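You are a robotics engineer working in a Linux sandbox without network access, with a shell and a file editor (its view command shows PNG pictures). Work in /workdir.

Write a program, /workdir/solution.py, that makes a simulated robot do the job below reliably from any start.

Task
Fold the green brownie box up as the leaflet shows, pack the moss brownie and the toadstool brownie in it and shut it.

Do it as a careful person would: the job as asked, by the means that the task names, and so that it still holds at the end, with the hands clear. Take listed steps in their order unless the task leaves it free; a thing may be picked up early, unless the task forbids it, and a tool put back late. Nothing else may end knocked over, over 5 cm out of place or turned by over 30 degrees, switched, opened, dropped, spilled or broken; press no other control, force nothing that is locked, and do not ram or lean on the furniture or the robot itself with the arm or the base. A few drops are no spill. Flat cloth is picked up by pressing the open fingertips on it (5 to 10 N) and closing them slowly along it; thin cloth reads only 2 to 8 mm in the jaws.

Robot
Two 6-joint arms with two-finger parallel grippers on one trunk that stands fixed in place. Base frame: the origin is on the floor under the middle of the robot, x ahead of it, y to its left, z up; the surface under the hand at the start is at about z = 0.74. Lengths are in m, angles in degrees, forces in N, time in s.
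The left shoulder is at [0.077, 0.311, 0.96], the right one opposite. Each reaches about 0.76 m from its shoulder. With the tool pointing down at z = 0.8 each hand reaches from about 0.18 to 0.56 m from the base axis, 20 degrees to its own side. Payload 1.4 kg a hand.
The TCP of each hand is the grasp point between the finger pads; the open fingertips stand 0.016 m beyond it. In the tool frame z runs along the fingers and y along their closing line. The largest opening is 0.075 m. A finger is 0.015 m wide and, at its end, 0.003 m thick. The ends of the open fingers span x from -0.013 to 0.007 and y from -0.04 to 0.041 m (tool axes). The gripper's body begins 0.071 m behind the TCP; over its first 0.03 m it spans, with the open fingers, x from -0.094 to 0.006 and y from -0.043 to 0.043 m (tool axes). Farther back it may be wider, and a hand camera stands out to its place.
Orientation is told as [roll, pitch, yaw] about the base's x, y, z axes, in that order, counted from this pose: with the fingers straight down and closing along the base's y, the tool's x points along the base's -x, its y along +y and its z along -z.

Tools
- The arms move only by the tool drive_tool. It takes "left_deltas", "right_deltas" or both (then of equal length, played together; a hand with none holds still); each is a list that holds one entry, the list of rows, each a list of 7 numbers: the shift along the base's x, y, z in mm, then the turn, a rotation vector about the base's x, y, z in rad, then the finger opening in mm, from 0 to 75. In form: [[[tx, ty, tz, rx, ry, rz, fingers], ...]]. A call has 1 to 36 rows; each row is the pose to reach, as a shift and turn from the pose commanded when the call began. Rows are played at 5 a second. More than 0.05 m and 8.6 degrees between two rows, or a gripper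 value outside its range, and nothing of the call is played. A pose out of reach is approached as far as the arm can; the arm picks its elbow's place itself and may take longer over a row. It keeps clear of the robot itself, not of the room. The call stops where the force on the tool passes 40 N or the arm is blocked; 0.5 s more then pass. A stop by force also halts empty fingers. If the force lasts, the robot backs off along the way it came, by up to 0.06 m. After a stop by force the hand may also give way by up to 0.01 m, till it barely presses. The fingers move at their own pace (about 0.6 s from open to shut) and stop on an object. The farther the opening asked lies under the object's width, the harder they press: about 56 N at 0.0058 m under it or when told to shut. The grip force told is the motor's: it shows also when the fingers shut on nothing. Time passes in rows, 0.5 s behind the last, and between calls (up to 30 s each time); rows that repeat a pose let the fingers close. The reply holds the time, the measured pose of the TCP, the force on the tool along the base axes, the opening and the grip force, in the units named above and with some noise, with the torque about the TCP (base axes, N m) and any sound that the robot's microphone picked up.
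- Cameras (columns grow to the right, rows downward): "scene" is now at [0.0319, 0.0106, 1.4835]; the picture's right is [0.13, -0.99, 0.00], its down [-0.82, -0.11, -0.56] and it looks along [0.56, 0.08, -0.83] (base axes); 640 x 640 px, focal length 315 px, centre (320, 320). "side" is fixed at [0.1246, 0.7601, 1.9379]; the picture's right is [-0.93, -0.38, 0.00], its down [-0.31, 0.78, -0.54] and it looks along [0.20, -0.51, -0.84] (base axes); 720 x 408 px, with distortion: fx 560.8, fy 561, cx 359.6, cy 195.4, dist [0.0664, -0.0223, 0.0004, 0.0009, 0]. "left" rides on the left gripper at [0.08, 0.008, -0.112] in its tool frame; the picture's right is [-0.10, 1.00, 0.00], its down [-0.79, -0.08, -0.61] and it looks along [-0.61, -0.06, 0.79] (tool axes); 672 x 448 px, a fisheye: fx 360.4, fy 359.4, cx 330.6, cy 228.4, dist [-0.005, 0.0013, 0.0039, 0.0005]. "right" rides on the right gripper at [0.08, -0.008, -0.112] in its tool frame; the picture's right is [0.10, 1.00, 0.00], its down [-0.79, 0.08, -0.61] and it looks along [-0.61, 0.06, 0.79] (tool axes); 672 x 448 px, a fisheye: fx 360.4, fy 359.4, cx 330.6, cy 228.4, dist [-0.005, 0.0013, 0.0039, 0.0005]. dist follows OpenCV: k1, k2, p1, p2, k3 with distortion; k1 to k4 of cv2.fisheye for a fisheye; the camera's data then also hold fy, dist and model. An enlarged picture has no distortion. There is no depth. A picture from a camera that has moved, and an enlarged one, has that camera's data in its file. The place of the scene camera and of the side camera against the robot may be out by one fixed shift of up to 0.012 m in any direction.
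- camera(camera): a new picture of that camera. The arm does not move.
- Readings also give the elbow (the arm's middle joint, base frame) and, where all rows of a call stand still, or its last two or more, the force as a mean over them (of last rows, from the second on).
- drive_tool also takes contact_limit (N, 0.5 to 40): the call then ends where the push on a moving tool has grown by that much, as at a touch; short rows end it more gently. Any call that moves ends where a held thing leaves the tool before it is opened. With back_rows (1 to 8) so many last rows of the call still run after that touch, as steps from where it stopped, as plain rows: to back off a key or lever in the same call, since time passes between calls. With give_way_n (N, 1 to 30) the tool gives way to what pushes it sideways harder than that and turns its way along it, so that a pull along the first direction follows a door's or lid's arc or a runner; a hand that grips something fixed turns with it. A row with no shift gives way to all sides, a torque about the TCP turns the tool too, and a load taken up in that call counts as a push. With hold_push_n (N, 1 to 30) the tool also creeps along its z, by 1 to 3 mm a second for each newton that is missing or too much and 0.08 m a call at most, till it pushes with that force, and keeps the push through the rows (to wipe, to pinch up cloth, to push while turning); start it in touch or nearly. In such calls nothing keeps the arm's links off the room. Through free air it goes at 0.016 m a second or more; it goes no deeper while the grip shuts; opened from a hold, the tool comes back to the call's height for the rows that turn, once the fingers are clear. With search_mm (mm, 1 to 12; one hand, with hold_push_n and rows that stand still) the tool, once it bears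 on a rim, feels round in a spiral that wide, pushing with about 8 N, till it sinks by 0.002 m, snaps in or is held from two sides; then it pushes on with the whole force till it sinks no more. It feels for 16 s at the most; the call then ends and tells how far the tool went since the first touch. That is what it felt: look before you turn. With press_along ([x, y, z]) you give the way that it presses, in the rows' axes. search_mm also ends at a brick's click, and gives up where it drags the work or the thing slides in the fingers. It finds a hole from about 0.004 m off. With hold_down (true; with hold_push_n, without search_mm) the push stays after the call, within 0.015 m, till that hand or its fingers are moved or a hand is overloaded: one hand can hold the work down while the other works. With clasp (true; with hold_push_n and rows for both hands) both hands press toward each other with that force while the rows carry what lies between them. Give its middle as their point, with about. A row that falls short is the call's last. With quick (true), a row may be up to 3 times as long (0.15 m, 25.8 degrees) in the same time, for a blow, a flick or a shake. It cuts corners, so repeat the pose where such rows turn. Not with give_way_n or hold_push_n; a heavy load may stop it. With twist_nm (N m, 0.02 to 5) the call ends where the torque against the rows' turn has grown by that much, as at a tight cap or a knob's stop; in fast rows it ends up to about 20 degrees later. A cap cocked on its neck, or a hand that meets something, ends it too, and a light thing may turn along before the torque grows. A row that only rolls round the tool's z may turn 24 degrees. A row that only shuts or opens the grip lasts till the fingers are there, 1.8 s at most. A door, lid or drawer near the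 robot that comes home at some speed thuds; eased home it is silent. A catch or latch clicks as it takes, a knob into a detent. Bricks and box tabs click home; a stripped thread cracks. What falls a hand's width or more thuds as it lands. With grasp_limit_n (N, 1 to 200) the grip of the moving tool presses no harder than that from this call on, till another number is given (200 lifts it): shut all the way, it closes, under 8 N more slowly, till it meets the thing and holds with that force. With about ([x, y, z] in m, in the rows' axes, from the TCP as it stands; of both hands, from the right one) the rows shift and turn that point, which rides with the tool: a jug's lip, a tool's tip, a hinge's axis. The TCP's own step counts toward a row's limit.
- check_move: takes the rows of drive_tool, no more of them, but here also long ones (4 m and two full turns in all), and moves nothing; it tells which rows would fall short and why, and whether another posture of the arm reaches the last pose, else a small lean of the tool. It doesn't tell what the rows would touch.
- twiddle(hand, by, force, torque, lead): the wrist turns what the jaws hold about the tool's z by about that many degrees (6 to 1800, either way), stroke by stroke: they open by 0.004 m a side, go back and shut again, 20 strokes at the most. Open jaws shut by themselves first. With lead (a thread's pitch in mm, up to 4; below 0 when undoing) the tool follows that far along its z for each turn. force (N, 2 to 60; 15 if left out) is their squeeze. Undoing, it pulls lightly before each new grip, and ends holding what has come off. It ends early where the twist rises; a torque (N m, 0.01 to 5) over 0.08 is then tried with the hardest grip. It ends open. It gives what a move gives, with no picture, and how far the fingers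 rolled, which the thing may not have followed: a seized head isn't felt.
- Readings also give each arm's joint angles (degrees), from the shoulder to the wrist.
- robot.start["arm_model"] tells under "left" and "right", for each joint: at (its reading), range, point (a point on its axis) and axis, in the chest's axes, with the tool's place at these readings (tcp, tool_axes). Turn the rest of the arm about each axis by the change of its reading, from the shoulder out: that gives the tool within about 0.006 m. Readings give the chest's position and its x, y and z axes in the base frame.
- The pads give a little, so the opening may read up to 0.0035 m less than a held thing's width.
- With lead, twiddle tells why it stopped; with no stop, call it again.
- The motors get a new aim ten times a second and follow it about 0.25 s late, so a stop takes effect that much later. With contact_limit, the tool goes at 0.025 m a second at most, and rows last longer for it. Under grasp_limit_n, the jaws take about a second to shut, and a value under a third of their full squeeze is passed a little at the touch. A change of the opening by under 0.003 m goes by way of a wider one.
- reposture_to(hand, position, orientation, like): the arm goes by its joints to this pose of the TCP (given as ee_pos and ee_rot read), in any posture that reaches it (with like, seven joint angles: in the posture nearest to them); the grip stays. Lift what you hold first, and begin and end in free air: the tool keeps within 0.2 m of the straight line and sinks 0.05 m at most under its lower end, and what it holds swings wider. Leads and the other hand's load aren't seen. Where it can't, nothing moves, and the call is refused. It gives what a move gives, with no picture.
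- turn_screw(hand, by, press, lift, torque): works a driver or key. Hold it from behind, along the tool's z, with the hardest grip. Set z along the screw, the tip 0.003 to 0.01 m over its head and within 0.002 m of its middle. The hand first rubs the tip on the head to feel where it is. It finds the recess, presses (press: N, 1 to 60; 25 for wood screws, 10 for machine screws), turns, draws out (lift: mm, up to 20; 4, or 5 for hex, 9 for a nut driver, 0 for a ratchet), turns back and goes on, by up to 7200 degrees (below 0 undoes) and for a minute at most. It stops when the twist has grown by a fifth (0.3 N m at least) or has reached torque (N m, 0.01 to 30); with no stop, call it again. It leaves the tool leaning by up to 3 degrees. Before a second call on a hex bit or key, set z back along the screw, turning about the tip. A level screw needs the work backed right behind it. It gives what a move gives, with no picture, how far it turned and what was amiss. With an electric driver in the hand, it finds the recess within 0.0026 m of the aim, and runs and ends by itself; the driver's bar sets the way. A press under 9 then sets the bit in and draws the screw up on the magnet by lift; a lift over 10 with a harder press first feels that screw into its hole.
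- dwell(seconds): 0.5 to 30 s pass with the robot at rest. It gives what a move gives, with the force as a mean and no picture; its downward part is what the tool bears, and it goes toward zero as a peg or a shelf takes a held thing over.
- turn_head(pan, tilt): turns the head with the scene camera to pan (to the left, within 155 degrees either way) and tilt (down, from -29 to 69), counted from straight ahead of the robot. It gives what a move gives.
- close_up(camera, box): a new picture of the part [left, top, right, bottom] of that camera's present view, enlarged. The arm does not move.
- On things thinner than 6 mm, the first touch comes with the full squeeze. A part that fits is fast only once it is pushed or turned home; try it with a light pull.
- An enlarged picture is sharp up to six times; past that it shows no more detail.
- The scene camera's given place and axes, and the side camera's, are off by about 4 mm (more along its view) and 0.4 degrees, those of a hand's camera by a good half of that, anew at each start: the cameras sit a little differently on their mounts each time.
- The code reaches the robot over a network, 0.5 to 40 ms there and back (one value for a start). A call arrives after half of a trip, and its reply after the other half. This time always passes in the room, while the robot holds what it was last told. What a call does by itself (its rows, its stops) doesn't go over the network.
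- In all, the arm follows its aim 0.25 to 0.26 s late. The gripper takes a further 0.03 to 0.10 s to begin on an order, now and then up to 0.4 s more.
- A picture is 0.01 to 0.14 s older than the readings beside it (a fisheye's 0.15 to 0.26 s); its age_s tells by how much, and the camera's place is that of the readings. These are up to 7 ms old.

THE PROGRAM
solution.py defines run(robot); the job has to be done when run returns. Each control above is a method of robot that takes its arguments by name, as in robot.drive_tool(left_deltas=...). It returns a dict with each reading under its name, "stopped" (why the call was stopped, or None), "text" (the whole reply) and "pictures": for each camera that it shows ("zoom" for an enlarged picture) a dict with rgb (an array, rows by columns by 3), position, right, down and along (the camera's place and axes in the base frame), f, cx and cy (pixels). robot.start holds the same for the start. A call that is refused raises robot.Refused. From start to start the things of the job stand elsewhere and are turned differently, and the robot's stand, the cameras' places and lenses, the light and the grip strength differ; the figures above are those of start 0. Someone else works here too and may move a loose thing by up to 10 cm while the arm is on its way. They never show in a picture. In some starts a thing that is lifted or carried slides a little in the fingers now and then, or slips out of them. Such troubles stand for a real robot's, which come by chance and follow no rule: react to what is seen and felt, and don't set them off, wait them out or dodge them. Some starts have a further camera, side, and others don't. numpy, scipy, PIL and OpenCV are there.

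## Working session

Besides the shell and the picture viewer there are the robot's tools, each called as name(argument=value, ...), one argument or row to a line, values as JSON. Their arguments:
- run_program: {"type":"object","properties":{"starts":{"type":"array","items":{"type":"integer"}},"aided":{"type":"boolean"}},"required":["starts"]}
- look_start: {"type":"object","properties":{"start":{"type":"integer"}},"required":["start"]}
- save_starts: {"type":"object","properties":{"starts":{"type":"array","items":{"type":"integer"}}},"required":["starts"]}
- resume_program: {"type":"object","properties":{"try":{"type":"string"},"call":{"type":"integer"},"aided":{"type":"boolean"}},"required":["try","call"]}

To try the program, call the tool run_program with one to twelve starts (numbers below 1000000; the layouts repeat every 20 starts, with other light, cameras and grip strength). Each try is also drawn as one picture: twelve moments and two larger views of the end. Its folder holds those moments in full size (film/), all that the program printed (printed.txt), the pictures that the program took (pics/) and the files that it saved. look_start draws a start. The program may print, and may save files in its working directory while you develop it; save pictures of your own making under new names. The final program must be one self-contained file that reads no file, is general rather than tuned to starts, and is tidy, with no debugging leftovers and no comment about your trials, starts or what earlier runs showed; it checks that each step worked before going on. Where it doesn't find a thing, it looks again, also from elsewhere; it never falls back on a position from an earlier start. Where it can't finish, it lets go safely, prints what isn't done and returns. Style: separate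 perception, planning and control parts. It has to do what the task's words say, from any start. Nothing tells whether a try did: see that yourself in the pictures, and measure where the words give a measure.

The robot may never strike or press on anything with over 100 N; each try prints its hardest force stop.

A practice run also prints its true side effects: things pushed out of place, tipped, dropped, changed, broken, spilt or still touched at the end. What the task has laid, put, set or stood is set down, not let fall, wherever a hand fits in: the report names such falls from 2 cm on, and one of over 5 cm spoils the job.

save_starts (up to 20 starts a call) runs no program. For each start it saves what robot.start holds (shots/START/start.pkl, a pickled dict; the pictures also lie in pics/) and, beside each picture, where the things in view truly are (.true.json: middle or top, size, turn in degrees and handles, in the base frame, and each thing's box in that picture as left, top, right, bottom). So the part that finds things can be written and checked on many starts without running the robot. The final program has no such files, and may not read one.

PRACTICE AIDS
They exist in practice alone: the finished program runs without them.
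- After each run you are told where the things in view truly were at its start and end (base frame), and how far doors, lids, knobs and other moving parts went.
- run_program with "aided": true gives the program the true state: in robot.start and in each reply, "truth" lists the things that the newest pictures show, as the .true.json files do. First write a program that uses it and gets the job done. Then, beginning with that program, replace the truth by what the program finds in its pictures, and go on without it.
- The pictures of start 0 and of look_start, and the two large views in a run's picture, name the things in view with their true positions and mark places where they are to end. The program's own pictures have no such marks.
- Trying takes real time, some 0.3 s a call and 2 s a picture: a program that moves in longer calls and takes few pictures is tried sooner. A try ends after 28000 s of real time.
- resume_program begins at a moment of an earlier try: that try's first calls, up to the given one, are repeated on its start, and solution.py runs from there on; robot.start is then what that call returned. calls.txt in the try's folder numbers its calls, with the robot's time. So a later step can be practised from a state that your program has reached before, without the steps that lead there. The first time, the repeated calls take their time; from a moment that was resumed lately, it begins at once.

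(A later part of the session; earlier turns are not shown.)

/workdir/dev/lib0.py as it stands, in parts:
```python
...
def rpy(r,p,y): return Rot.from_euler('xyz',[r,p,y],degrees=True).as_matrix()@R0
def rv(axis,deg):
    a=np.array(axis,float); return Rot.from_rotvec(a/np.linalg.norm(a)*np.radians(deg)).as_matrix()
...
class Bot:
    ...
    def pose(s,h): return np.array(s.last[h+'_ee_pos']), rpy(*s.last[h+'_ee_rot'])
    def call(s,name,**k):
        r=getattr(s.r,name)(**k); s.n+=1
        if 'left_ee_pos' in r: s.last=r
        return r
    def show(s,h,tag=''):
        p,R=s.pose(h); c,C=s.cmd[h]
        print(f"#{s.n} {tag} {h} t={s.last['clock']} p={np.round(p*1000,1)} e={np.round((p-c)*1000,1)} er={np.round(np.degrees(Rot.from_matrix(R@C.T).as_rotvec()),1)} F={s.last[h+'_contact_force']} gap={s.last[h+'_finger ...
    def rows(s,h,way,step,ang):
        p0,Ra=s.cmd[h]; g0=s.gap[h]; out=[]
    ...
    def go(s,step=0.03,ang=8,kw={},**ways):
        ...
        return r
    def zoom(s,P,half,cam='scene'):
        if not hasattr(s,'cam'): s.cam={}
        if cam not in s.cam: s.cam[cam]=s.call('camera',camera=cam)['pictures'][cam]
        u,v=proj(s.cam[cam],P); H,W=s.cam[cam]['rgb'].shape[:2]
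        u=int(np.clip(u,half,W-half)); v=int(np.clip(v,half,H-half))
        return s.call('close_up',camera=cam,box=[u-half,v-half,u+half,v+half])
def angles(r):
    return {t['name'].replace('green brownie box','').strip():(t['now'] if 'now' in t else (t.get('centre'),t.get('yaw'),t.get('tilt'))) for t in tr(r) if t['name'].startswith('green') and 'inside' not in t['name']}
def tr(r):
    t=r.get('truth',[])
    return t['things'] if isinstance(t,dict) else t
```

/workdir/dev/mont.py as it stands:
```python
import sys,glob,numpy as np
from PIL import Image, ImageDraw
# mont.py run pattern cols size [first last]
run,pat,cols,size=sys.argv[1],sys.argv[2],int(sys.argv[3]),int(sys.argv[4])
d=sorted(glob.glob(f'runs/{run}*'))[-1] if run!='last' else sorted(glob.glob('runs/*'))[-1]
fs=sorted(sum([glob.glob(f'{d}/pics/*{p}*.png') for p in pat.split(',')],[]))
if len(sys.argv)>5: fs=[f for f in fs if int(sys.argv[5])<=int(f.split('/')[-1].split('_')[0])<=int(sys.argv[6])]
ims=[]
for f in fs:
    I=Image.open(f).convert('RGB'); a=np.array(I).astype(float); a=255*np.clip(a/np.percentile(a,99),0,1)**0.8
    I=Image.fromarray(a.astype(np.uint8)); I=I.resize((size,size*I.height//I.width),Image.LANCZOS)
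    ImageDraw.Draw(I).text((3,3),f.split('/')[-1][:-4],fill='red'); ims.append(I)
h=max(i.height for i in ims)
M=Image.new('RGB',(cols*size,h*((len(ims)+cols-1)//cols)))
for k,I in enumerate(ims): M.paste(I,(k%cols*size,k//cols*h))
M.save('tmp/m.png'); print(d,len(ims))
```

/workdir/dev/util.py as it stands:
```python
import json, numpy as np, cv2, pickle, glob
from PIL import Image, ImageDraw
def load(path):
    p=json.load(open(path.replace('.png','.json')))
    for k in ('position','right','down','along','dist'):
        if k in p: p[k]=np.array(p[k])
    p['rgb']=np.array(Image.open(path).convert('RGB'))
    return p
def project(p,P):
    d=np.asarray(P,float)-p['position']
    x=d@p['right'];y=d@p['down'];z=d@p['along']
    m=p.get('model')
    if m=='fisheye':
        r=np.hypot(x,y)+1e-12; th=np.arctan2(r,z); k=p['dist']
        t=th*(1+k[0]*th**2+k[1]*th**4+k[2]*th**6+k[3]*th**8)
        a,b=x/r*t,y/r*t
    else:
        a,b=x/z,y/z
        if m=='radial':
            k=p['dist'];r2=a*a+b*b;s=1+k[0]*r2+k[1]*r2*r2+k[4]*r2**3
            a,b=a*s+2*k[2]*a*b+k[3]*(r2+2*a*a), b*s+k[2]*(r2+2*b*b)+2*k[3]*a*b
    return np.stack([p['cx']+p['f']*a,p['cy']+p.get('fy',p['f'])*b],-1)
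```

View /workdir/tmp/m.png

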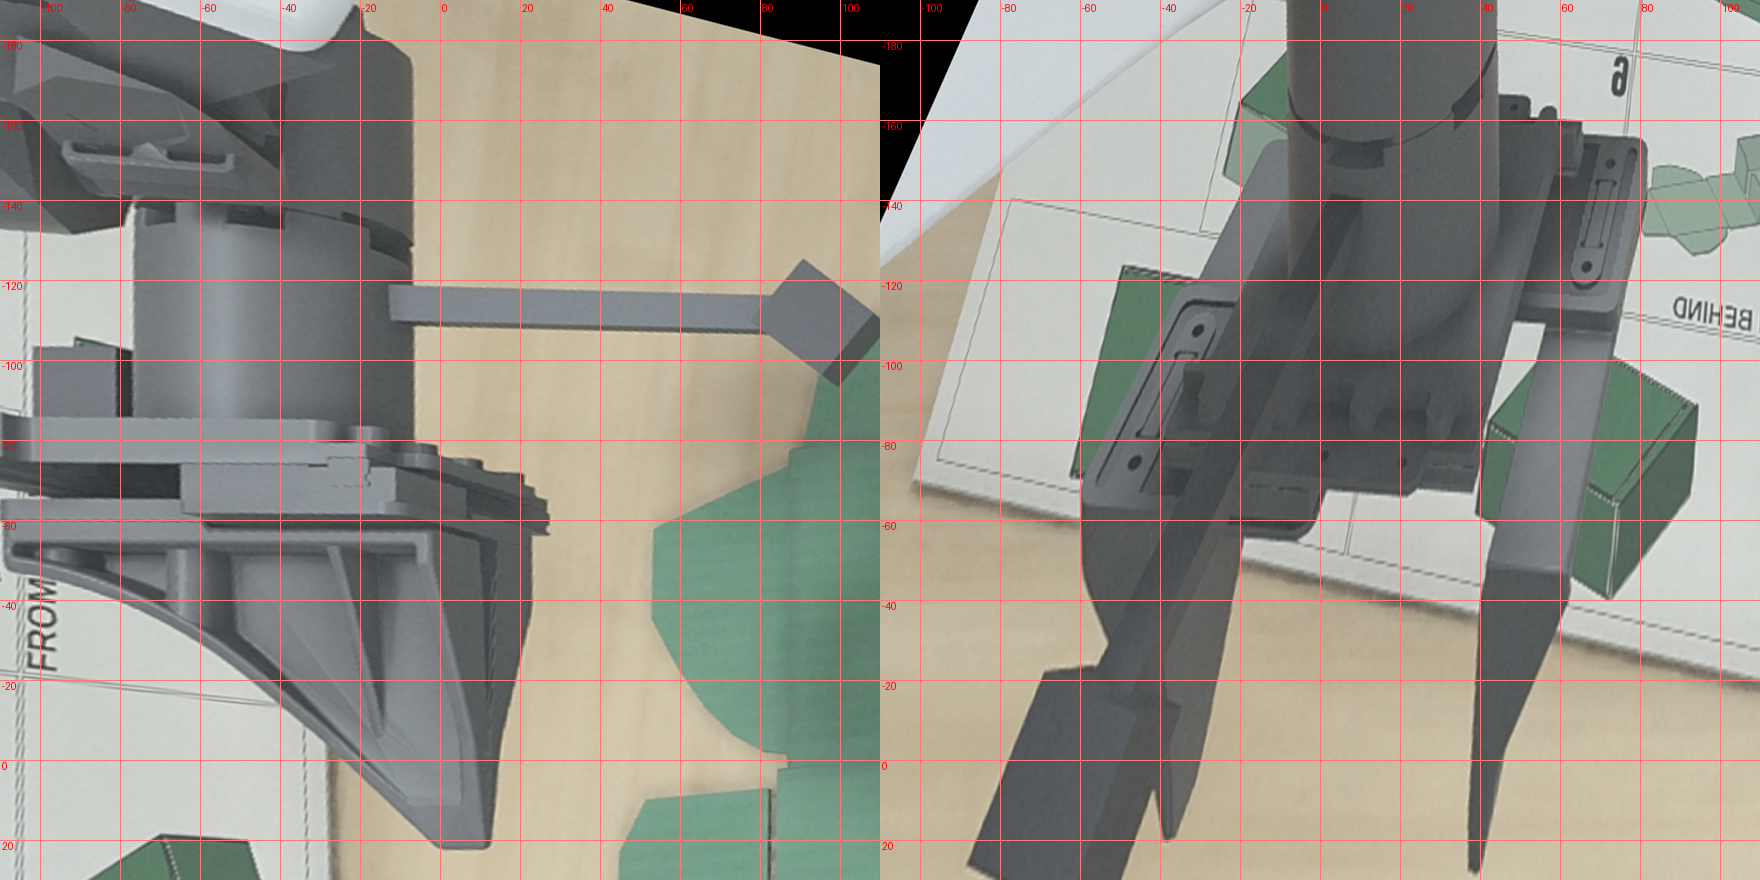

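```bash
cd /workdir
cat > dev/kin.py <<'EOF'
import numpy as np, pickle
from scipy.spatial.transform import Rotation as Rot
AM=pickle.load(open('/workdir/shots/0/start.pkl','rb'))['arm_model']
CH=np.array([0,0,0.96])
def fk(h,q):
    m=AM[h]; R=np.eye(3); t=np.zeros(3); pts=[]
    for i in range(7):
        if i==2: continue
        p=np.array(m['point'][i]); a=np.array(m['axis'][i]); a/=np.linalg.norm(a)
        pts.append(R@p+t+CH)
        r=Rot.from_rotvec(a*np.radians(q[i]-m['at'][i])).as_matrix()
        t=R@(p-r@p)+t; R=R@r
    return R@np.array(m['tcp'])+t+CH, R@np.array(m['tool_axes']).T, pts
if __name__=='__main__':
    np.set_printoptions(precision=4,suppress=True)
    for h in ('left','right'):
        p,R,pts=fk(h,[0,0,0,90,90,90,0]); print(p,R,np.array(pts),sep='\n')
    print(fk('right',[3.3, 16.7, 0.0, 112.1, 35.0, 11.9, 15.6])[:2])
EOF
python3 dev/kin.py
```

```text
[0.281  0.3    1.0437]
[[-1.      0.     -0.    ]
 [ 0.0001  1.     -0.    ]
 [-0.     -0.0001 -1.    ]]
[[0.06   0.3    0.9191]
 [0.08   0.3    0.96  ]
 [0.0799 0.3    1.224 ]
 [0.325  0.3    1.284 ]
 [0.3645 0.3    1.21  ]
 [0.325  0.3    1.1747]]
[ 0.281  -0.3     1.0437]
[[-1.      0.0002  0.0002]
 [ 0.0002  1.      0.0001]
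 [-0.0002  0.     -1.0001]]
[[ 0.06   -0.3     0.9191]
 [ 0.08   -0.3     0.96  ]
 [ 0.08   -0.3     1.224 ]
 [ 0.325  -0.2999  1.284 ]
 [ 0.3645 -0.3     1.21  ]
 [ 0.325  -0.3     1.1747]]
(array([ 0.3607, -0.1172,  1.0015]), array([[-0.9998, -0.0161,  0.0012],
       [-0.002 ,  0.1979,  0.9803],
       [-0.016 ,  0.9801, -0.1979]]))
```

```bash
cd /workdir; cat >> dev/lib0.py <<'EOF'
def ik(h,p,R):
    """returns joints (deg) [yaw, shoulder, elbow, wrist pitch, wrist side, roll], margin (deg), points"""
    X,Z=R[:,0],R[:,2]
    W=np.asarray(p)-0.044*X-0.1663*Z
    o=np.array([0.06,0.3 if h=='left' else -0.3,0.96])
    a=np.arctan2(W[1]-o[1],W[0]-o[0]); er=np.array([np.cos(a),np.sin(a),0]); el=np.array([-er[1],er[0],0]); ez=np.array([0,0,1.])
    phi=np.arctan2(-Z@er,-Z[2]); beta=np.arcsin(np.clip(Z@el,-1,1))
    d=-np.sin(phi)*er-np.cos(phi)*ez; n=np.cos(phi)*er-np.sin(phi)*ez
    J=W-0.074*d; S=o+0.02*er
    r,z=(J-S)@er,(J-S)[2]; L=np.hypot(r,z); l1,l2=0.264,0.2522
    if L>l1+l2-1e-4: return None,-(L-l1-l2)*1000-1,None
    q2=np.arctan2(r,z)-np.arccos(np.clip((l1*l1+L*L-l2*l2)/(2*l1*L),-1,1))
    E=S+l1*(np.sin(q2)*er+np.cos(q2)*ez)
    f=np.arctan2(-(J-E)[2],(J-E)@er)+np.arctan2(.06,.245)
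    q=np.degrees([a,q2,f-q2+np.pi/2,phi-f+np.pi/2,beta,np.arctan2(np.cross(-n,X)@-Z,-n@X)])
    m=min(q[1]+88,118-q[1],q[2]-17,175-q[2],88-abs(q[3]),88-abs(q[4]),118-abs(q[5]))
    return q,m,(S,E,J,W)
EOF
python3 -c "
import sys; sys.path.insert(0,'dev')
from lib0 import *
np.set_printoptions(precision=1,suppress=True,linewidth=200)
print(ik('right',[.3605,-.1172,1.002],rpy(80,0,0))[:2], ik('right',[.3631,-.1192,1.0007],rv([0,0,1],40)@rv([1,0,0],-90)@rpy(0,-90,0))[:2])
# feasibility of finger direction (azimuth of pointing, tilt) with closing line in the tilt plane
for h,P in [('right',(0.24,-0.08,0.76)),('right',(0.5,-0.08,0.76)),('right',(0.44,-0.2,0.76)),('left',(0.24,0,0.76)),('left',(0.5,0,0.76)),('left',(0.37,-0.08,0.76)),('left',(0.37,0.12,0.76)),('right',(0.37,-0.4,0.76))]:
  print(h,P)
  for tilt in (0,15,30,45,60):
    row=[]
    for az in range(-180,180,30):
        ms=[]
        for s in (90,-90):
            R=rv([0,0,1],az)@rv([0,1,0],-tilt)@rpy(0,0,s)
            ms.append(ik(h,P,R)[1])
        row.append('%4d/%4d'%tuple(ms))
    print('  %2d'%tilt,' '.join(row))
print('    ',' '.join('%9d'%a for a in range(-180,180,30)))
"
```

```text
(array([  3.2,  16.9, 113.1,  32.7,  79.5, -17.6]), np.float64(8.482911247589783)) (array([ 36.1,  -7.1, 172.2, -75.1,   3.9,  90. ]), np.float64(2.8416949798778717))
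right (0.24, -0.08, 0.76)
   0  -16/  52   15/  48   45/  27   51/  -3   54/ -37   55/ -51   52/ -16   48/  15   27/  45   -3/  51  -37/  54  -51/  55
  15   -9/  46   17/  42   42/  27   44/   1   51/ -28   54/ -61   44/ -23   34/  14   26/  31   -8/  40  -46/  50  -40/  54
  30   -2/  31   20/  23   23/  24   27/   6   39/ -18   55/ -51   38/ -29   22/  11   12/  17  -12/  32  -56/  49  -29/  46
  45    5/  14    7/   4    3/   4    9/  12   25/  -7   44/ -38   35/ -35   13/   1    2/   8  -15/  26  -55/  43  -17/  34
  60    2/  -5  -11/ -16  -17/ -15  -11/  -3    7/   3   32/ -22   28/ -39    5/ -36  -38/ -16  -13/  23  -40/  28   -3/  17
right (0.5, -0.08, 0.76)
   0    6/  24   29/  29   22/   0    9/ -32   -2/ -58   13/ -25   24/   6   29/  29    0/  22  -32/   9  -58/  -2  -25/  13
  15    0/ -33  -23/ -19  -33/   2  -26/ -27   -1/ -60   36/ -29   52/   4   29/  37   -2/  49  -37/  31  -52/  -8  -20/ -29
  30  -52/ -84  -80/ -76  -82/ -42  -57/ -20   -7/ -54   50/ -31   60/   4   29/  36   -2/  66  -40/  43  -45/ -20   -2/ -65
  45 -101/-131 -130/-126 -128/ -90  -91/ -25  -19/ -46   45/ -31   58/   6   29/  35    0/  56  -41/  44  -37/ -38  -43/-103
  60 -142/-172 -172/-168 -168/-131 -127/ -63  -39/ -34   31/ -27   46/  11   27/  29    4/  46  -41/  29  -24/ -64  -81/-140
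right (0.44, -0.2, 0.76)
   0   19/  48   48/  19   45/ -12   43/ -45   43/ -44   45/ -11   48/  19   19/  48  -12/  45  -45/  43  -44/  43  -11/  45
  15   20/  24   24/  20   27/  -7   35/ -38   48/ -51   61/ -15   50/  18   18/  50  -16/  61  -52/  47  -37/  35   -6/  26
  30    1/  -3   -3/   2    4/  -1   24/ -29   50/ -58   62/ -17   45/  18   18/  46  -18/  62  -58/  50  -29/  24   -1/   4
  45  -18/ -34  -34/ -17  -20/  -6    8/ -19   43/ -58   48/ -17   34/  19   18/  34  -18/  48  -57/  43  -18/   7   -6/ -20
  60  -61/ -77  -77/ -60  -59/ -13   -5/  -6   28/ -48   35/ -12   18/   4    5/  18  -13/  34  -47/  28   -6/  -7  -14/ -60
left (0.24, 0, 0.76)
   0   50/ -26   50/ -60   50/ -29   52/   3   36/  34    5/  53  -26/  50  -60/  50  -29/  50    3/  52   34/  36   53/   5
  15   38/ -19   48/ -52   60/ -35   54/   0   36/  34    3/  53  -33/  61  -54/  49  -21/  39    7/  33   33/  33   33/   8
  30   23/ -12   43/ -43   58/ -41   42/   0   30/  29    1/  41  -38/  59  -45/  44  -13/  24   10/  12   10/  10   11/  12
  45    4/  -3   34/ -32   43/ -46   34/   0   19/  18    2/  32  -42/  43  -34/  36   -4/   5   -3/ -13  -15/ -16  -14/  -4
  60  -24/  -4   18/ -17   28/ -50   29/   4   -4/  -5    1/  28  -46/  28  -19/  21   -2/ -21  -32/ -29  -30/ -30  -30/  -1
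left (0.5, 0, 0.76)
   0  -24/  -2  -38/ -34  -42/ -57  -35/ -24  -19/   6   10/  -3   -2/ -24  -34/ -38  -57/ -42  -24/ -35    6/ -19   -3/  10
  15  -74/ -29  -66/ -28  -41/ -61   -4/ -28   39/   5   28/  37   -3/  32  -37/ -15  -52/ -49   -2/ -70  -39/ -73  -64/ -58
  30 -123/ -81  -96/ -25  -44/ -56   30/ -29   58/   5   28/  37   -3/  56  -40/   9  -45/ -61  -43/-107  -93/-125 -121/-116
  45 -168/-128 -130/ -62  -54/ -49   44/ -28   56/   7   28/  36   -1/  56  -41/  24  -37/ -79  -84/-144 -142/-172 -171/-166
  60 -208/-169 -164/ -98  -72/ -38   32/ -23   50/  12   28/  34    4/  46  -40/  29  -26/-105 -122/-181 -183/-213 -213/-208
left (0.37, -0.08, 0.76)
   0   18/ -19    2/ -51    8/ -39   21/  -6   28/  23   12/  26  -19/  18  -51/   2  -39/   8   -6/  21   23/  28   26/  12
  15  -30/ -14  -12/ -46   28/ -43   46/  -9   43/  23   11/  54  -22/  40  -57/  15  -33/ -21   -3/ -32  -13/ -25  -30/  -2
  30  -70/ -11  -29/ -39   36/ -47   65/  -9   42/  23   11/  54  -24/  56  -61/  16  -26/ -48  -32/ -78  -70/ -81  -83/ -58
  45 -110/ -54  -52/ -29   41/ -51   53/  -7   41/  24   12/  52  -22/  47  -54/   4   -8/ -79  -78/-122 -120/-131 -131/-107
  60 -147/ -94  -81/  -6   28/ -53   41/  -1   32/  25   16/  40  -17/  34  -45/ -14  -44/-112 -119/-162 -162/-173 -173/-149
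left (0.37, 0.12, 0.76)
   0   51/   4   49/ -28   48/ -61   49/ -27   51/   4   34/  35    4/  51  -28/  49  -61/  48  -27/  49    4/  51   35/  34
  15   31/   7   37/ -21   47/ -54   59/ -33   56/   2   35/  35    1/  56  -34/  59  -53/  47  -21/  37    7/  31   31/  31
  30   10/  11   22/ -13   42/ -45   59/ -39   44/   0   32/  32    0/  44  -39/  59  -44/  42  -13/  22   11/   9    8/   8
  45  -19/  -6    2/  -4   34/ -34   43/ -43   35/   1   20/  20    1/  35  -44/  43  -33/  34   -4/   2   -6/ -19  -21/ -21
  60  -38/  -8   -5/  -5   19/ -19   28/ -46   30/   5   -2/  -2    5/  30  -47/  28  -19/  18   -5/  -5   -8/ -38  -39/ -38
right (0.37, -0.4, 0.76)
   0   52/  17   55/ -14   53/ -48   53/ -41   55/  -7   47/  23   17/  52  -14/  55  -48/  53  -41/  53   -7/  55   23/  47
  15   36/  19   39/  -8   47/ -39   59/ -49   52/ -12   42/  23   16/  43  -19/  54  -56/  56  -32/  46   -2/  38   24/  36
  30   15/  18   23/  -1   39/ -29   58/ -57   43/ -15   28/  21   15/  30  -23/  46  -58/  56  -23/  35    3/  20   17/  15
  45   -7/  -2    3/   5   26/ -18   43/ -56   37/ -16   18/  11   10/  20  -26/  41  -47/  43  -12/  20    7/   0   -4/  -7
  60  -10/ -28  -22/  -7    7/  -4   28/ -43   33/ -13    0/ -18  -16/   8  -25/  31  -33/  30    0/   1  -12/ -28  -33/ -10
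          -180      -150      -120       -90       -60       -30         0        30        60        90       120       150
```

```bash
cd /workdir; cat >> dev/lib0.py <<'EOF'
class Frame:
    def __init__(s,c,yaw): s.c=np.array([c[0],c[1],0.74]); s.R=rv([0,0,1],yaw); s.yaw=yaw
    def P(s,x,y,z): return s.c+s.R@np.array([x,y,z])/1000
    def inv(s,p): return s.R.T@(p-s.c)*1000
    def O(s,az,tilt,spin): return s.R@rv([0,0,1],az)@rv([0,1,0],-tilt)@rpy(0,0,spin)
def tcp(P,R,local): return P-R@np.array(local)/1000
def boxframe(r):
    for t in tr(r):
        if t['name']=='green brownie box': return Frame(t['centre'],t['yaw']-180)
EOF
cat > dev/e2.py <<'EOF'
def run(robot):
    b=Bot(robot); F=boxframe(robot.start)
    b.call('turn_head',pan=-10,tilt=69)
    def look(tag,h='right'):
        b.show(h,tag)
        p,R=b.pose(h); print('    tip',np.round(F.inv(p+R@np.array(tip)/1000),1))
        r=b.zoom(F.P(-60,0,30),70); a=angles(r)
        print('   ',{k:v for k,v in a.items() if v})
    RL=F.O(-70,30,90)
    RR=F.O(0,35,90)
    s=np.sign((RR[:,1])[2])*-1
    tip=[0,s*39,16]
    b.go(left=[(tcp(F.P(20,20,150),RL,[0,0,16]),RL,0)],right=[(tcp(F.P(-165,0,120),RR,tip),RR,75)])
    b.go(left=[(tcp(F.P(20,20,20),RL,[0,0,16]),RL,0)],right=[(tcp(F.P(-155,0,20),RR,tip),RR,75)])
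    b.show('left'); look('above')
    for z in (10,5,0,-5,-10):
        b.go(left=[(tcp(F.P(20,20,z),RL,[0,0,16]),RL,0)]*3,right=[(tcp(F.P(-155,0,z+4),RR,tip),RR,75)]*3)
        b.show('left',z); b.show('right',z)
    b.call('camera',camera='right')
    look('down')
    for x in (-145,-135,-128,-122):
        b.go(step=.004,right=[(tcp(F.P(x,0,-4),RR,tip),RR,75)]); look(x)
    b.call('camera',camera='right')
    for a in (8,16,30,45,60,75,90,105,120):
        r=50; t=np.radians(a)
        b.go(step=.004,right=[(tcp(F.P(-71.5-r*np.cos(t),0,r*np.sin(t)),RR,tip),RR,75)]); look(a)
    b.go(step=.01,right=[(tcp(F.P(-150,0,70),RR,tip),RR,75)]); look('back')
    b.call('dwell',seconds=10); look('wait')
EOF
cat dev/lib0.py dev/e2.py > solution.py
```

```text
(no output)
```

run_program(
  starts=[2],
  aided=true,
)

```text
start 2: the program ran to its end; ended at 36 s after 43 calls; force stops 0; side effects: none; picture: runs/004_start2/film.png
truly, at the start (base frame, m): green brownie box middle [0.368, -0.106, 0.741], turned -179.0 degrees; moss brownie middle [0.259, 0.208, 0.758], turned -93.0 degrees; green brownie box inside top [0.368, -0.108, 0.743], turned -179.0 degrees; toadstool brownie middle [0.379, 0.202, 0.758], turned -93.0 degrees; green brownie box right side middle [0.265, -0.109, 0.741], turned to -0.0 degrees (shut 90.0, open 0.0); green brownie box front wall middle [0.366, -0.003, 0.741], turned to -0.0 degrees (shut 90.0, open 0.0); green brownie box right front ear middle [0.263, -0.011, 0.741], turned to -0.0 degrees (shut 90.0, open 0.0); green brownie box wall top middle [0.366, 0.032, 0.741], turned to -0.0 degrees (shut 90.0, open 0.0); green brownie box inner wall middle [0.365, 0.066, 0.741], turned to -0.0 degrees (shut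 90.0, open 0.0); green brownie box right back ear middle [0.267, -0.206, 0.741], turned to 0.0 degrees (shut 90.0, open 0.0); green brownie box back wall middle [0.371, -0.21, 0.741], turned to -0.0 degrees (shut 90.0, open 0.0); green brownie box left side middle [0.472, -0.104, 0.741], turned to -0.0 degrees (shut 90.0, open 0.0); green brownie box left front ear middle [0.469, -0.007, 0.741], turned to -0.0 degrees (shut 90.0, open 0.0); marble brownie board middle [0.319, 0.205, 0.744], turned -93.0 degrees; green brownie box left back ear middle [0.473, -0.202, 0.741], turned to 0.0 degrees (shut 90.0, open 0.0); green brownie box lid middle [0.373, -0.308, 0.741], turned to -0.0 degrees (shut 90.0, open 0.0)
truly, at the end (base frame, m): green brownie box middle [0.368, -0.106, 0.741], turned -179.0 degrees; moss brownie middle [0.259, 0.208, 0.758], turned -93.0 degrees; green brownie box inside top [0.368, -0.108, 0.743], turned -179.0 degrees; toadstool brownie middle [0.379, 0.202, 0.758], turned -93.0 degrees; green brownie box wall top middle [0.366, 0.032, 0.741], turned to -0.0 degrees (shut 90.0, open 0.0); green brownie box front wall middle [0.366, -0.003, 0.741], turned to -0.0 degrees (shut 90.0, open 0.0); green brownie box inner wall middle [0.365, 0.066, 0.741], turned to -0.0 degrees (shut 90.0, open 0.0); green brownie box right front ear middle [0.263, -0.011, 0.741], turned to -0.0 degrees (shut 90.0, open 0.0); green brownie box right side middle [0.265, -0.109, 0.741], turned to -0.0 degrees (shut 90.0, open 0.0); green brownie box left front ear middle [0.469, -0.007, 0.741], turned to -0.0 degrees (shut 90.0, open 0.0); green brownie box right back ear middle [0.267, -0.206, 0.741], turned to 0.0 degrees (shut 90.0, open 0.0); green brownie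 box left side middle [0.472, -0.104, 0.741], turned to -0.0 degrees (shut 90.0, open 0.0); marble brownie board middle [0.319, 0.205, 0.744], turned -93.0 degrees; green brownie box back wall middle [0.371, -0.21, 0.741], turned to -0.0 degrees (shut 90.0, open 0.0); green brownie box right lid wing middle [0.282, -0.313, 0.741], turned to 0.0 degrees (shut 90.0, open 0.0); green brownie box left back ear middle [0.473, -0.202, 0.741], turned to 0.0 degrees (shut 90.0, open 0.0)
truly, parts that move: green brownie box right side turns from 90 (shut) to 0 (open) degrees: -0 at the start, -0 to -0 on the way, -0 at the end; green brownie box front wall turns from 90 (shut) to 0 (open) degrees: -0 at the start, -0 to -0 on the way, -0 at the end; green brownie box right front ear turns from 90 (shut) to 0 (open) degrees: -0 at the start, -0 to -0 on the way, -0 at the end; green brownie box wall top turns from 90 (shut) to 0 (open) degrees: -0 at the start, -0 to -0 on the way, -0 at the end; green brownie box inner wall turns from 90 (shut) to 0 (open) degrees: -0 at the start, -0 to -0 on the way, -0 at the end; green brownie box right back ear turns from 90 (shut) to 0 (open) degrees: 0 at the start, 0 to 0 on the way, 0 at the end; green brownie box back wall turns from 90 (shut) to 0 (open) degrees: -0 at the start, -0 to -0 on the way, -0 at the end; green brownie box left side turns from 90 (shut) to 0 (open) degrees: -0 at the start, -0 to -0 on the way, -0 at the end
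368, -0.106, 0.741], -179.0, 0)}
#19 -122 right t=14.7 p=[307.3 -92.8 797.9] e=[38.5 14.9 26.4] er=[ 12.4  12.6 -39.2] F=[-5.7, -4.3, 1.5] gap=75.0 g=0.0 stop=None
    tip [-82.1  37.5  30.1]
    {'': ([0.368, -0.106, 0.741], -179.0, 0)}
#22 8 right t=15.9 p=[309.1 -92.5 800.7] e=[39.3 15.2 18.3] er=[ 12.1  12.7 -39.1] F=[-3.2, -2.4, -1.8] gap=75.0 g=0.1 stop=None
    tip [-80.4  37.6  32.9]
    {'': ([0.368, -0.106, 0.741], -179.0, 0)}
#24 16 right t=16.9 p=[308.5 -93.5 803.6] e=[37.3 14.2 14.3] er=[ 11.4  13.  -39.2] F=[-1.6, -0.6, -2.7] gap=75.0 g=0.0 stop=None
    tip [-81.3  36.3  35.8]
    {'': ([0.368, -0.106, 0.741], -179.0, 0)}
#26 30 right t=18.2 p=[313.7 -94.3 812.4] e=[37.7 13.3 11.9] er=[ 11.   13.  -39.4] F=[-1.4, 0.1, -4.2] gap=75.0 g=0.0 stop=None
    tip [-76.1  35.3  44.5]
    {'': ([0.368, -0.106, 0.741], -179.0, 0)}
#28 45 right t=19.2 p=[314.7 -95.  814.4] e=[30.8 12.5  3.6] er=[ 10.8  13.1 -39.4] F=[-1.4, -0.3, -3.3] gap=75.0 g=0.1 stop=None
    tip [-75.2  34.5  46.5]
    {'': ([0.368, -0.106, 0.741], -179.0, 0)}
#30 60 right t=19.9 p=[314.7 -95.  814.5] e=[20.4 12.3 -4.3] er=[ 10.8  13.1 -39.4] F=[-1.0, 0.5, -3.7] gap=75.0 g=0.0 stop=None
    tip [-75.2  34.5  46.6]
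    {'': ([0.368, -0.106, 0.741], -179.0, 0)}
#32 75 right t=20.7 p=[314.9 -94.9 814.6] e=[ 8.6 12.2 -9.2] er=[ 10.9  13.  -39.4] F=[-1.4, 0.4, -4.6] gap=75.0 g=0.0 stop=None
    tip [-75.   34.7  46.7]
    {'': ([0.368, -0.106, 0.741], -179.0, 0)}
#34 90 right t=21.5 p=[315.  -94.8 814.7] e=[ -4.3  12.1 -10.8] er=[ 10.9  13.  -39.4] F=[-0.5, -0.5, -3.5] gap=75.0 g=0.1 stop=None
    tip [-74.9  34.8  46.8]
    {'': ([0.368, -0.106, 0.741], -179.0, 0)}
#36 105 right t=22.2 p=[315.1 -94.8 814.8] e=[-17.1  11.8  -9. ] er=[ 10.9  13.  -39.4] F=[-0.8, -0.2, -3.1] gap=75.0 g=0.0 stop=None
    tip [-74.8  34.8  46.9]
    {'': ([0.368, -0.106, 0.741], -179.0, 0)}
#38 120 right t=23.0 p=[315.2 -94.7 814.9] e=[-29.1  11.7  -3.9] er=[ 10.9  13.  -39.4] F=[-1.2, 0.2, -4.6] gap=75.0 g=0.1 stop=None
    tip [-74.7  34.9  47. ]
    {'': ([0.368, -0.106, 0.741], -179.0, 0)}
#40 back right t=25.8 p=[221.4 -87.9 850.1] e=[-19.4  20.3   4.6] er=[ 12.3  13.4 -38. ] F=[3.9, 4.5, -1.4] gap=75.0 g=0.1 stop=None
    tip [-168.7   43.6   82.7]
    {'': ([0.368, -0.106, 0.741], -179.0, 0)}
#42 wait right t=36.3 p=[219.4 -90.1 849. ] e=[-21.4  18.1   3.5] er=[ 12.1  13.4 -38.4] F=[3.3, 3.7, -1.0] gap=75.0 g=0.0 stop=None
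    tip [-170.6   41.4   81.5]
    {'': ([0.368, -0.106, 0.741], -179.0, 0)}
```

```bash
cd /workdir; head -20 runs/004_start2/printed.txt | cut -c1-200; python3 -c "
import sys; sys.path.insert(0,'dev')
from lib0 import *
np.set_printoptions(precision=1,suppress=True,linewidth=200)
F=Frame([.368,-.106],1)
for az in (0,30,60,90):
  for s in (90,-90):
    R=F.O(az,35,s); print(az,s,ik('right',F.P(-130,0,35),R)[:2])
"
```

```text
#3  left t=4.7 p=[346.6  25.2 824. ] e=[-38.2 103.4  50.1] er=[12.3  1.8 -8. ] F=[1.4, 0.8, 2.6] gap=0.0 g=46.5 stop=None
#3 above right t=4.7 p=[276.7 -88.9 825.3] e=[40.9 19.4 29.8] er=[ 12.8  13.1 -39.2] F=[-0.8, 1.4, 2.5] gap=75.0 g=0.0 stop=None
    tip [-112.7   42.2   57.9]
    {'': ([0.368, -0.106, 0.741], -179.0, 0)}
#6 10 left t=5.9 p=[352.6  20.5 816.5] e=[-32.2  98.7  52.6] er=[11.4  0.3 -7.8] F=[0.5, 0.0, 2.8] gap=0.0 g=46.1 stop=None
#6 10 right t=5.9 p=[278.3 -86.7 820.3] e=[42.5 21.6 30.8] er=[ 13.4  12.9 -39. ] F=[-0.6, 1.3, 3.1] gap=75.0 g=0.0 stop=None
#7 5 left t=7.0 p=[352.9  20.4 812. ] e=[-31.9  98.6  53.1] er=[11.4  0.1 -7.8] F=[1.2, 0.6, 4.5] gap=0.0 g=46.0 stop=None
#7 5 right t=7.0 p=[279.1 -86.5 815.6] e=[43.3 21.8 31.1] er=[ 13.4  12.9 -39. ] F=[-1.1, 0.9, 1.8] gap=75.0 g=0.0 stop=None
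#8 0 left t=8.1 p=[353.7  19.9 807.8] e=[-31.1  98.1  53.9] er=[11.4  0.1 -7.8] F=[0.6, -0.7, 2.8] gap=0.0 g=46.2 stop=None
#8 0 right t=8.1 p=[278.8 -86.  810.3] e=[43.  22.3 30.8] er=[ 13.4  12.9 -39. ] F=[-0.4, 0.8, 3.0] gap=75.0 g=0.1 stop=None
#9 -5 left t=9.3 p=[353.2  19.6 802.4] e=[-31.6  97.8  53.5] er=[11.4  0.1 -7.8] F=[0.3, 0.9, 4.1] gap=0.0 g=46.0 stop=None
#9 -5 right t=9.3 p=[278.7 -86.7 804.4] e=[42.9 21.6 29.9] er=[ 13.3  12.9 -39. ] F=[-1.1, 0.2, 3.2] gap=75.0 g=0.0 stop=None
#10 -10 left t=10.4 p=[353.3  19.4 797.6] e=[-31.5  97.6  53.7] er=[11.4  0.1 -7.8] F=[0.3, 0.4, 2.7] gap=0.0 g=46.7 stop=None
#10 -10 right t=10.4 p=[279.1 -86.2 799.6] e=[43.3 22.1 30.1] er=[ 13.4  12.9 -39. ] F=[-1.2, 0.7, 2.8] gap=75.0 g=0.1 stop=None
#11 down right t=10.4 p=[279.1 -86.2 799.6] e=[43.3 22.1 30.1] er=[ 13.4  12.9 -39. ] F=[-1.2, 0.7, 2.8] gap=75.0 g=0.1 stop=None
    tip [-110.1   45.    32.2]
    {'': ([0.368, -0.106, 0.741], -179.0, 0)}
#13 -145 right t=11.6 p=[284.4 -93.1 797.5] e=[38.6 15.  26. ] er=[ 12.4  13.  -39.2] F=[-4.0, -2.9, 1.0] gap=75.0 g=0.1 stop=None
    tip [-105.1   37.7   30. ]
    {'': ([0.368, -0.106, 0.741], -179.0, 0)}
0 90 (array([ 70.7,  20.8, 145.4,   0.1, -32.5,  24.3]), np.float64(29.616409894871737))
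0 -90 (array([  60.3,    9.6,  165.8,  -15.1,  -29.5, -144. ]), np.float64(-26.032469064704912))
30 90 (array([ 67.8,  13.8, 162.5, -25.6, -20.1,  58.5]), np.float64(12.48153159081943))
30 -90 (array([ 41.4,  10.4, 172.2, -37.2,  -6. , -98.6]), np.float64(2.8257401310376054))
60 90 (array([ 54.3,  10.7, 172. , -37.5,   3.9,  95.5]), np.float64(3.0177563523664332))
60 -90 (array([ 27.1,  13.5, 163.6, -27.2,  18.7, -61.1]), np.float64(11.421490635553369))
90 90 (array([ 35.2,   9.3, 166.9, -17.6,  28.3, 140.4]), np.float64(-22.357667108909965))
90 -90 (array([ 23.5,  20.2, 146.8,  -1.9,  32. , -26.8]), np.float64(28.205432056314123))
```

View /workdir/runs/004_start2/film.png

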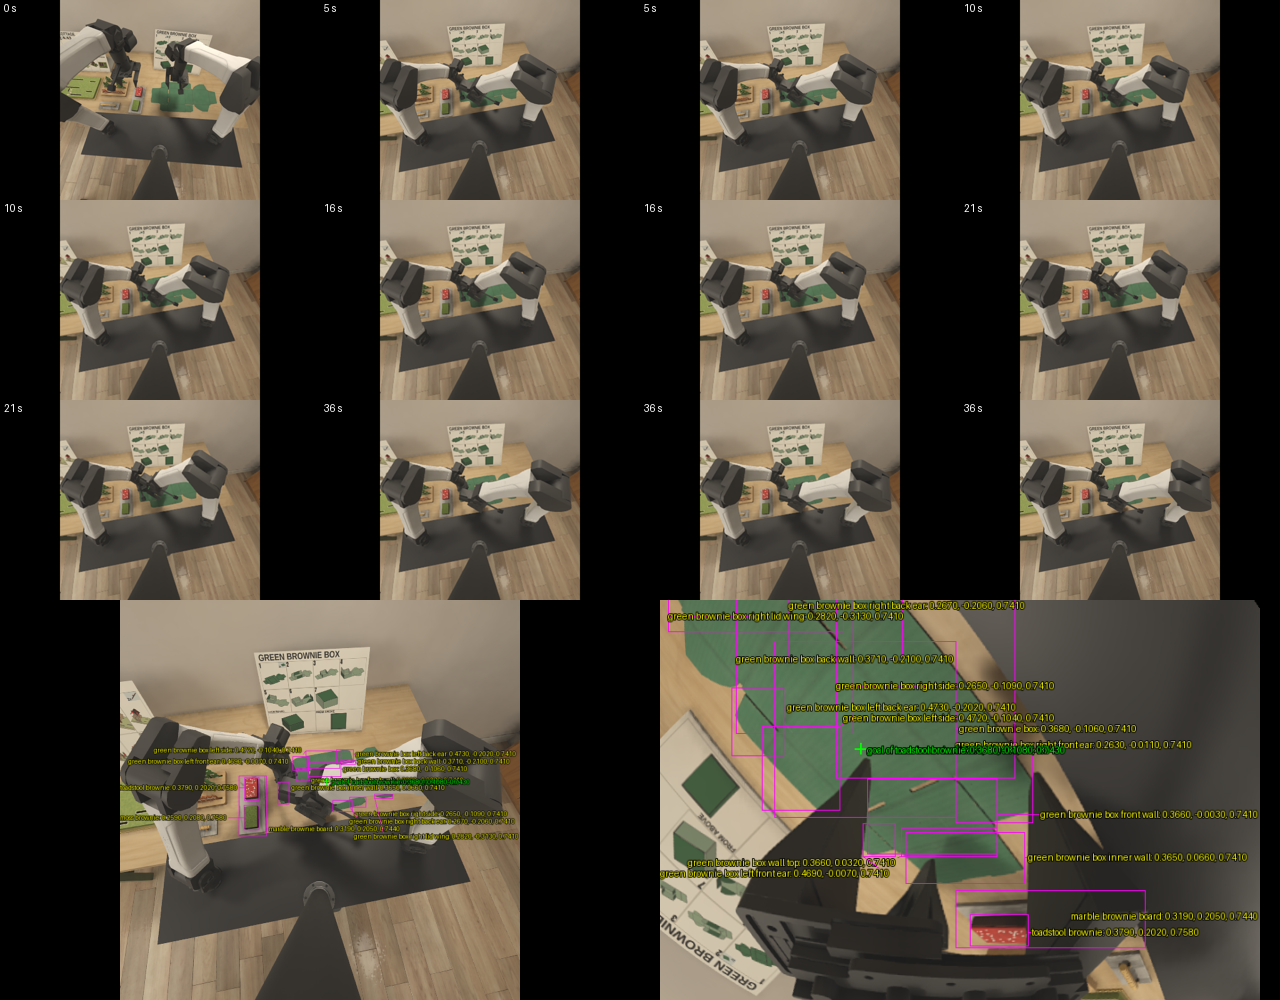

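```bash
cd /workdir; python3 - <<'EOF'
s=open('dev/lib0.py').read()
s=s.replace("""        if 'left_ee_pos' in r: s.last=r
""","""        if 'left_ee_pos' in r:
            s.last=r
            ex=[l for l in r['text'].split('\\n') if not l.startswith(('clock','left_','right_','chest','head','left joints','right joints'))]
            if ex and name not in ('close_up','camera'): print('  >>',s.n,ex)
""")
s=s.replace("    def zoom(","""    def check(s,**tg):
        a={}
        for h,(p,R,g) in tg.items():
            c,C=s.cmd[h]; a[h+'_deltas']=[[[*map(float,(p-c)*1000),*map(float,Rot.from_matrix(R@C.T).as_rotvec()),float(g)]]]
        return s.call('check_move',**a)
    def zoom(""")
open('dev/lib0.py','w').write(s)
EOF
cat > dev/e2.py <<'EOF'
def run(robot):
    b=Bot(robot); F=boxframe(robot.start)
    RL=F.O(-70,30,90)
    RR=F.O(0,35,90)
    s=np.sign((RR[:,1])[2])*-1
    tip=[0,s*39,16]
    r=b.check(right=(tcp(F.P(-165,0,120),RR,tip),RR,75)); print(r['text'],r.keys())
    r=b.check(left=(tcp(F.P(20,20,150),RL,[0,0,16]),RL,0),right=(tcp(F.P(-165,0,120),RR,tip),RR,75)); print(r['text'])
    r=b.go(left=[(tcp(F.P(20,20,150),RL,[0,0,16]),RL,0)],right=[(tcp(F.P(-165,0,120),RR,tip),RR,75)])
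    b.show('left'); b.show('right'); print(r['text'],r.keys())
EOF
cat dev/lib0.py dev/e2.py > solution.py
```

```text
(no output)
```

run_program(
  starts=[2],
  aided=true,
)

```text
start 2: the program ran to its end; ended at 2 s after 3 calls; force stops 0; side effects: none; picture: runs/005_start2/film.png
truly, at the start (base frame, m): green brownie box middle [0.368, -0.106, 0.741], turned -179.0 degrees; moss brownie middle [0.259, 0.208, 0.758], turned -93.0 degrees; green brownie box inside top [0.368, -0.108, 0.743], turned -179.0 degrees; toadstool brownie middle [0.379, 0.202, 0.758], turned -93.0 degrees; green brownie box right side middle [0.265, -0.109, 0.741], turned to -0.0 degrees (shut 90.0, open 0.0); green brownie box front wall middle [0.366, -0.003, 0.741], turned to -0.0 degrees (shut 90.0, open 0.0); green brownie box right front ear middle [0.263, -0.011, 0.741], turned to -0.0 degrees (shut 90.0, open 0.0); green brownie box wall top middle [0.366, 0.032, 0.741], turned to -0.0 degrees (shut 90.0, open 0.0); green brownie box inner wall middle [0.365, 0.066, 0.741], turned to -0.0 degrees (shut 90.0, open 0.0); green brownie box right back ear middle [0.267, -0.206, 0.741], turned to 0.0 degrees (shut 90.0, open 0.0); green brownie box back wall middle [0.371, -0.21, 0.741], turned to -0.0 degrees (shut 90.0, open 0.0); green brownie box left side middle [0.472, -0.104, 0.741], turned to -0.0 degrees (shut 90.0, open 0.0); green brownie box left front ear middle [0.469, -0.007, 0.741], turned to -0.0 degrees (shut 90.0, open 0.0); marble brownie board middle [0.319, 0.205, 0.744], turned -93.0 degrees; green brownie box left back ear middle [0.473, -0.202, 0.741], turned to 0.0 degrees (shut 90.0, open 0.0); green brownie box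 lid middle [0.373, -0.308, 0.741], turned to -0.0 degrees (shut 90.0, open 0.0)
truly, at the end (base frame, m): green brownie box middle [0.368, -0.106, 0.741], turned -179.0 degrees; moss brownie middle [0.259, 0.208, 0.758], turned -93.0 degrees; green brownie box inside top [0.368, -0.108, 0.743], turned -179.0 degrees; toadstool brownie middle [0.379, 0.202, 0.758], turned -93.0 degrees; green brownie box right side middle [0.265, -0.109, 0.741], turned to -0.0 degrees (shut 90.0, open 0.0); green brownie box right front ear middle [0.263, -0.011, 0.741], turned to -0.0 degrees (shut 90.0, open 0.0); green brownie box wall top middle [0.366, 0.032, 0.741], turned to -0.0 degrees (shut 90.0, open 0.0); green brownie box inner wall middle [0.365, 0.066, 0.741], turned to -0.0 degrees (shut 90.0, open 0.0); green brownie box front wall middle [0.366, -0.003, 0.741], turned to -0.0 degrees (shut 90.0, open 0.0); green brownie box right back ear middle [0.267, -0.206, 0.741], turned to 0.0 degrees (shut 90.0, open 0.0); green brownie box back wall middle [0.371, -0.21, 0.741], turned to -0.0 degrees (shut 90.0, open 0.0); green brownie box left front ear middle [0.469, -0.007, 0.741], turned to -0.0 degrees (shut 90.0, open 0.0); marble brownie board middle [0.319, 0.205, 0.744], turned -93.0 degrees; green brownie box left side middle [0.472, -0.104, 0.741], turned to -0.0 degrees (shut 90.0, open 0.0); green brownie box right lid wing middle [0.282, -0.313, 0.741], turned to 0.0 degrees (shut 90.0, open 0.0); green brownie box left back ear middle [0.473, -0.202, 0.741], turned to 0.0 degrees (shut 90.0, open 0.0)
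truly, parts that move: green brownie box right side turns from 90 (shut) to 0 (open) degrees: -0 at the start, -0 to -0 on the way, -0 at the end; green brownie box front wall turns from 90 (shut) to 0 (open) degrees: -0 at the start, -0 to -0 on the way, -0 at the end; green brownie box right front ear turns from 90 (shut) to 0 (open) degrees: -0 at the start, -0 to -0 on the way, -0 at the end; green brownie box wall top turns from 90 (shut) to 0 (open) degrees: -0 at the start, -0 to -0 on the way, -0 at the end; green brownie box inner wall turns from 90 (shut) to 0 (open) degrees: -0 at the start, -0 to -0 on the way, -0 at the end; green brownie box right back ear turns from 90 (shut) to 0 (open) degrees: 0 at the start, 0 to 0 on the way, 0 at the end; green brownie box back wall turns from 90 (shut) to 0 (open) degrees: -0 at the start, -0 to -0 on the way, -0 at the end; green brownie box left side turns from 90 (shut) to 0 (open) degrees: -0 at the start, -0 to -0 on the way, -0 at the end
every row is in reach dict_keys(['stopped', 'text', 'every row is in reach', 'truth', 'pictures'])
left hand would fall short: row 1 (row 1: the arm would meet the other arm; short by 0.121 m and 14.0 degrees; no clear posture reaches the last pose from here; it does with the tool turned by [-14.0, -5.0, 0.0] degrees about the base axes)
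right hand would fall short: row 1 (row 1: the arm would meet the other arm; short by 0.045 m and 36.0 degrees; another posture of the arm reaches the last pose)
  >> 3 ['right hand out of reach, approached as far as the arm can: row 7 (row 7: the arm would meet the other arm; short by 0.004 m and 3.0 degrees)']
#3  left t=2.0 p=[341.5  31.4 947.7] e=[-43.3 109.6  43.8] er=[13.   2.2 -8.7] F=[-3.9, 3.2, -0.4] gap=27.0 g=0.0 stop=None
#3  right t=2.0 p=[265.2 -92.1 916.1] e=[39.4 16.4 20.6] er=[ 11.4  14.1 -40.5] F=[3.9, 5.0, 1.2] gap=75.0 g=0.1 stop=None
clock: 2.0
left_ee_pos: [0.3415, 0.0314, 0.9477]
left_ee_rot: [-16.9, -1.6, 12.1]
left_contact_force: [-3.9, 3.2, -0.4]
left_moment: [0.15, -0.04, -0.06]
left_finger_gap: 0.027
left_grip_force: 0.0
left_joint angles: [34.5, 19.6, 0.0, 90.8, 56.1, 79.6, 47.6]
left_elbow: [0.1489, 0.239, 1.209]
right_ee_pos: [0.2652, -0.0921, 0.9161]
right_ee_rot: [-18.2, -5.9, 49.3]
right_contact_force: [3.9, 5.0, 1.2]
right_moment: [0.01, 0.11, -0.04]
right_finger_gap: 0.075
right_grip_force: 0.1
right_joint angles: [55.0, 11.4, 0.0, 107.8, 56.8, 108.7, 6.0]
right_elbow: [0.1008, -0.2409, 1.219]
right hand out of reach, approached as far as the arm can: row 7 (row 7: the arm would meet the other arm; short by 0.004 m and 3.0 degrees)
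left joints allow a turn about the tool's z of: [80.0, 0.0]
right joints allow a turn about the tool's z of: [120.0, 0.0]
chest position: [0.0001, 0.0001, 0.9598]
chest axes: [[1.0, 0.0, 0.0], [0.0, 1.0, 0.0], [0.0, 0.0, 1.0]]
head pan, tilt: [4.0, 66.8] dict_keys(['stopped', 'text', 'clock', 'left_ee_pos', 'left_ee_rot', 'left_contact_force', 'left_moment', 'left_finger_gap', 'left_grip_force', 'left_joint angles', 'left_elbow', 'right_ee_pos', 'right_ee_rot', 'right_contact_force', 'right_moment', 'right_finger_gap', 'right_grip_force', 'right_joint angles', 'right_elbow', 'right hand out of reach, approached as far as the arm can', "left joints allow a turn about the tool's z of", "right joints allow a turn about the tool's z of", 'chest position', 'chest axes', 'head pan, tilt', 'truth', 'pictures'])
```

```bash
cd /workdir; head -12 runs/005*/printed.txt | cut -c1-700
```

```text
every row is in reach dict_keys(['stopped', 'text', 'every row is in reach', 'truth', 'pictures'])
left hand would fall short: row 1 (row 1: the arm would meet the other arm; short by 0.121 m and 14.0 degrees; no clear posture reaches the last pose from here; it does with the tool turned by [-14.0, -5.0, 0.0] degrees about the base axes)
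right hand would fall short: row 1 (row 1: the arm would meet the other arm; short by 0.045 m and 36.0 degrees; another posture of the arm reaches the last pose)
  >> 3 ['right hand out of reach, approached as far as the arm can: row 7 (row 7: the arm would meet the other arm; short by 0.004 m and 3.0 degrees)']
#3  left t=2.0 p=[341.5  31.4 947.7] e=[-43.3 109.6  43.8] er=[13.   2.2 -8.7] F=[-3.9, 3.2, -0.4] gap=27.0 g=0.0 stop=None
#3  right t=2.0 p=[265.2 -92.1 916.1] e=[39.4 16.4 20.6] er=[ 11.4  14.1 -40.5] F=[3.9, 5.0, 1.2] gap=75.0 g=0.1 stop=None
clock: 2.0
left_ee_pos: [0.3415, 0.0314, 0.9477]
left_ee_rot: [-16.9, -1.6, 12.1]
left_contact_force: [-3.9, 3.2, -0.4]
left_moment: [0.15, -0.04, -0.06]
left_finger_gap: 0.027
```

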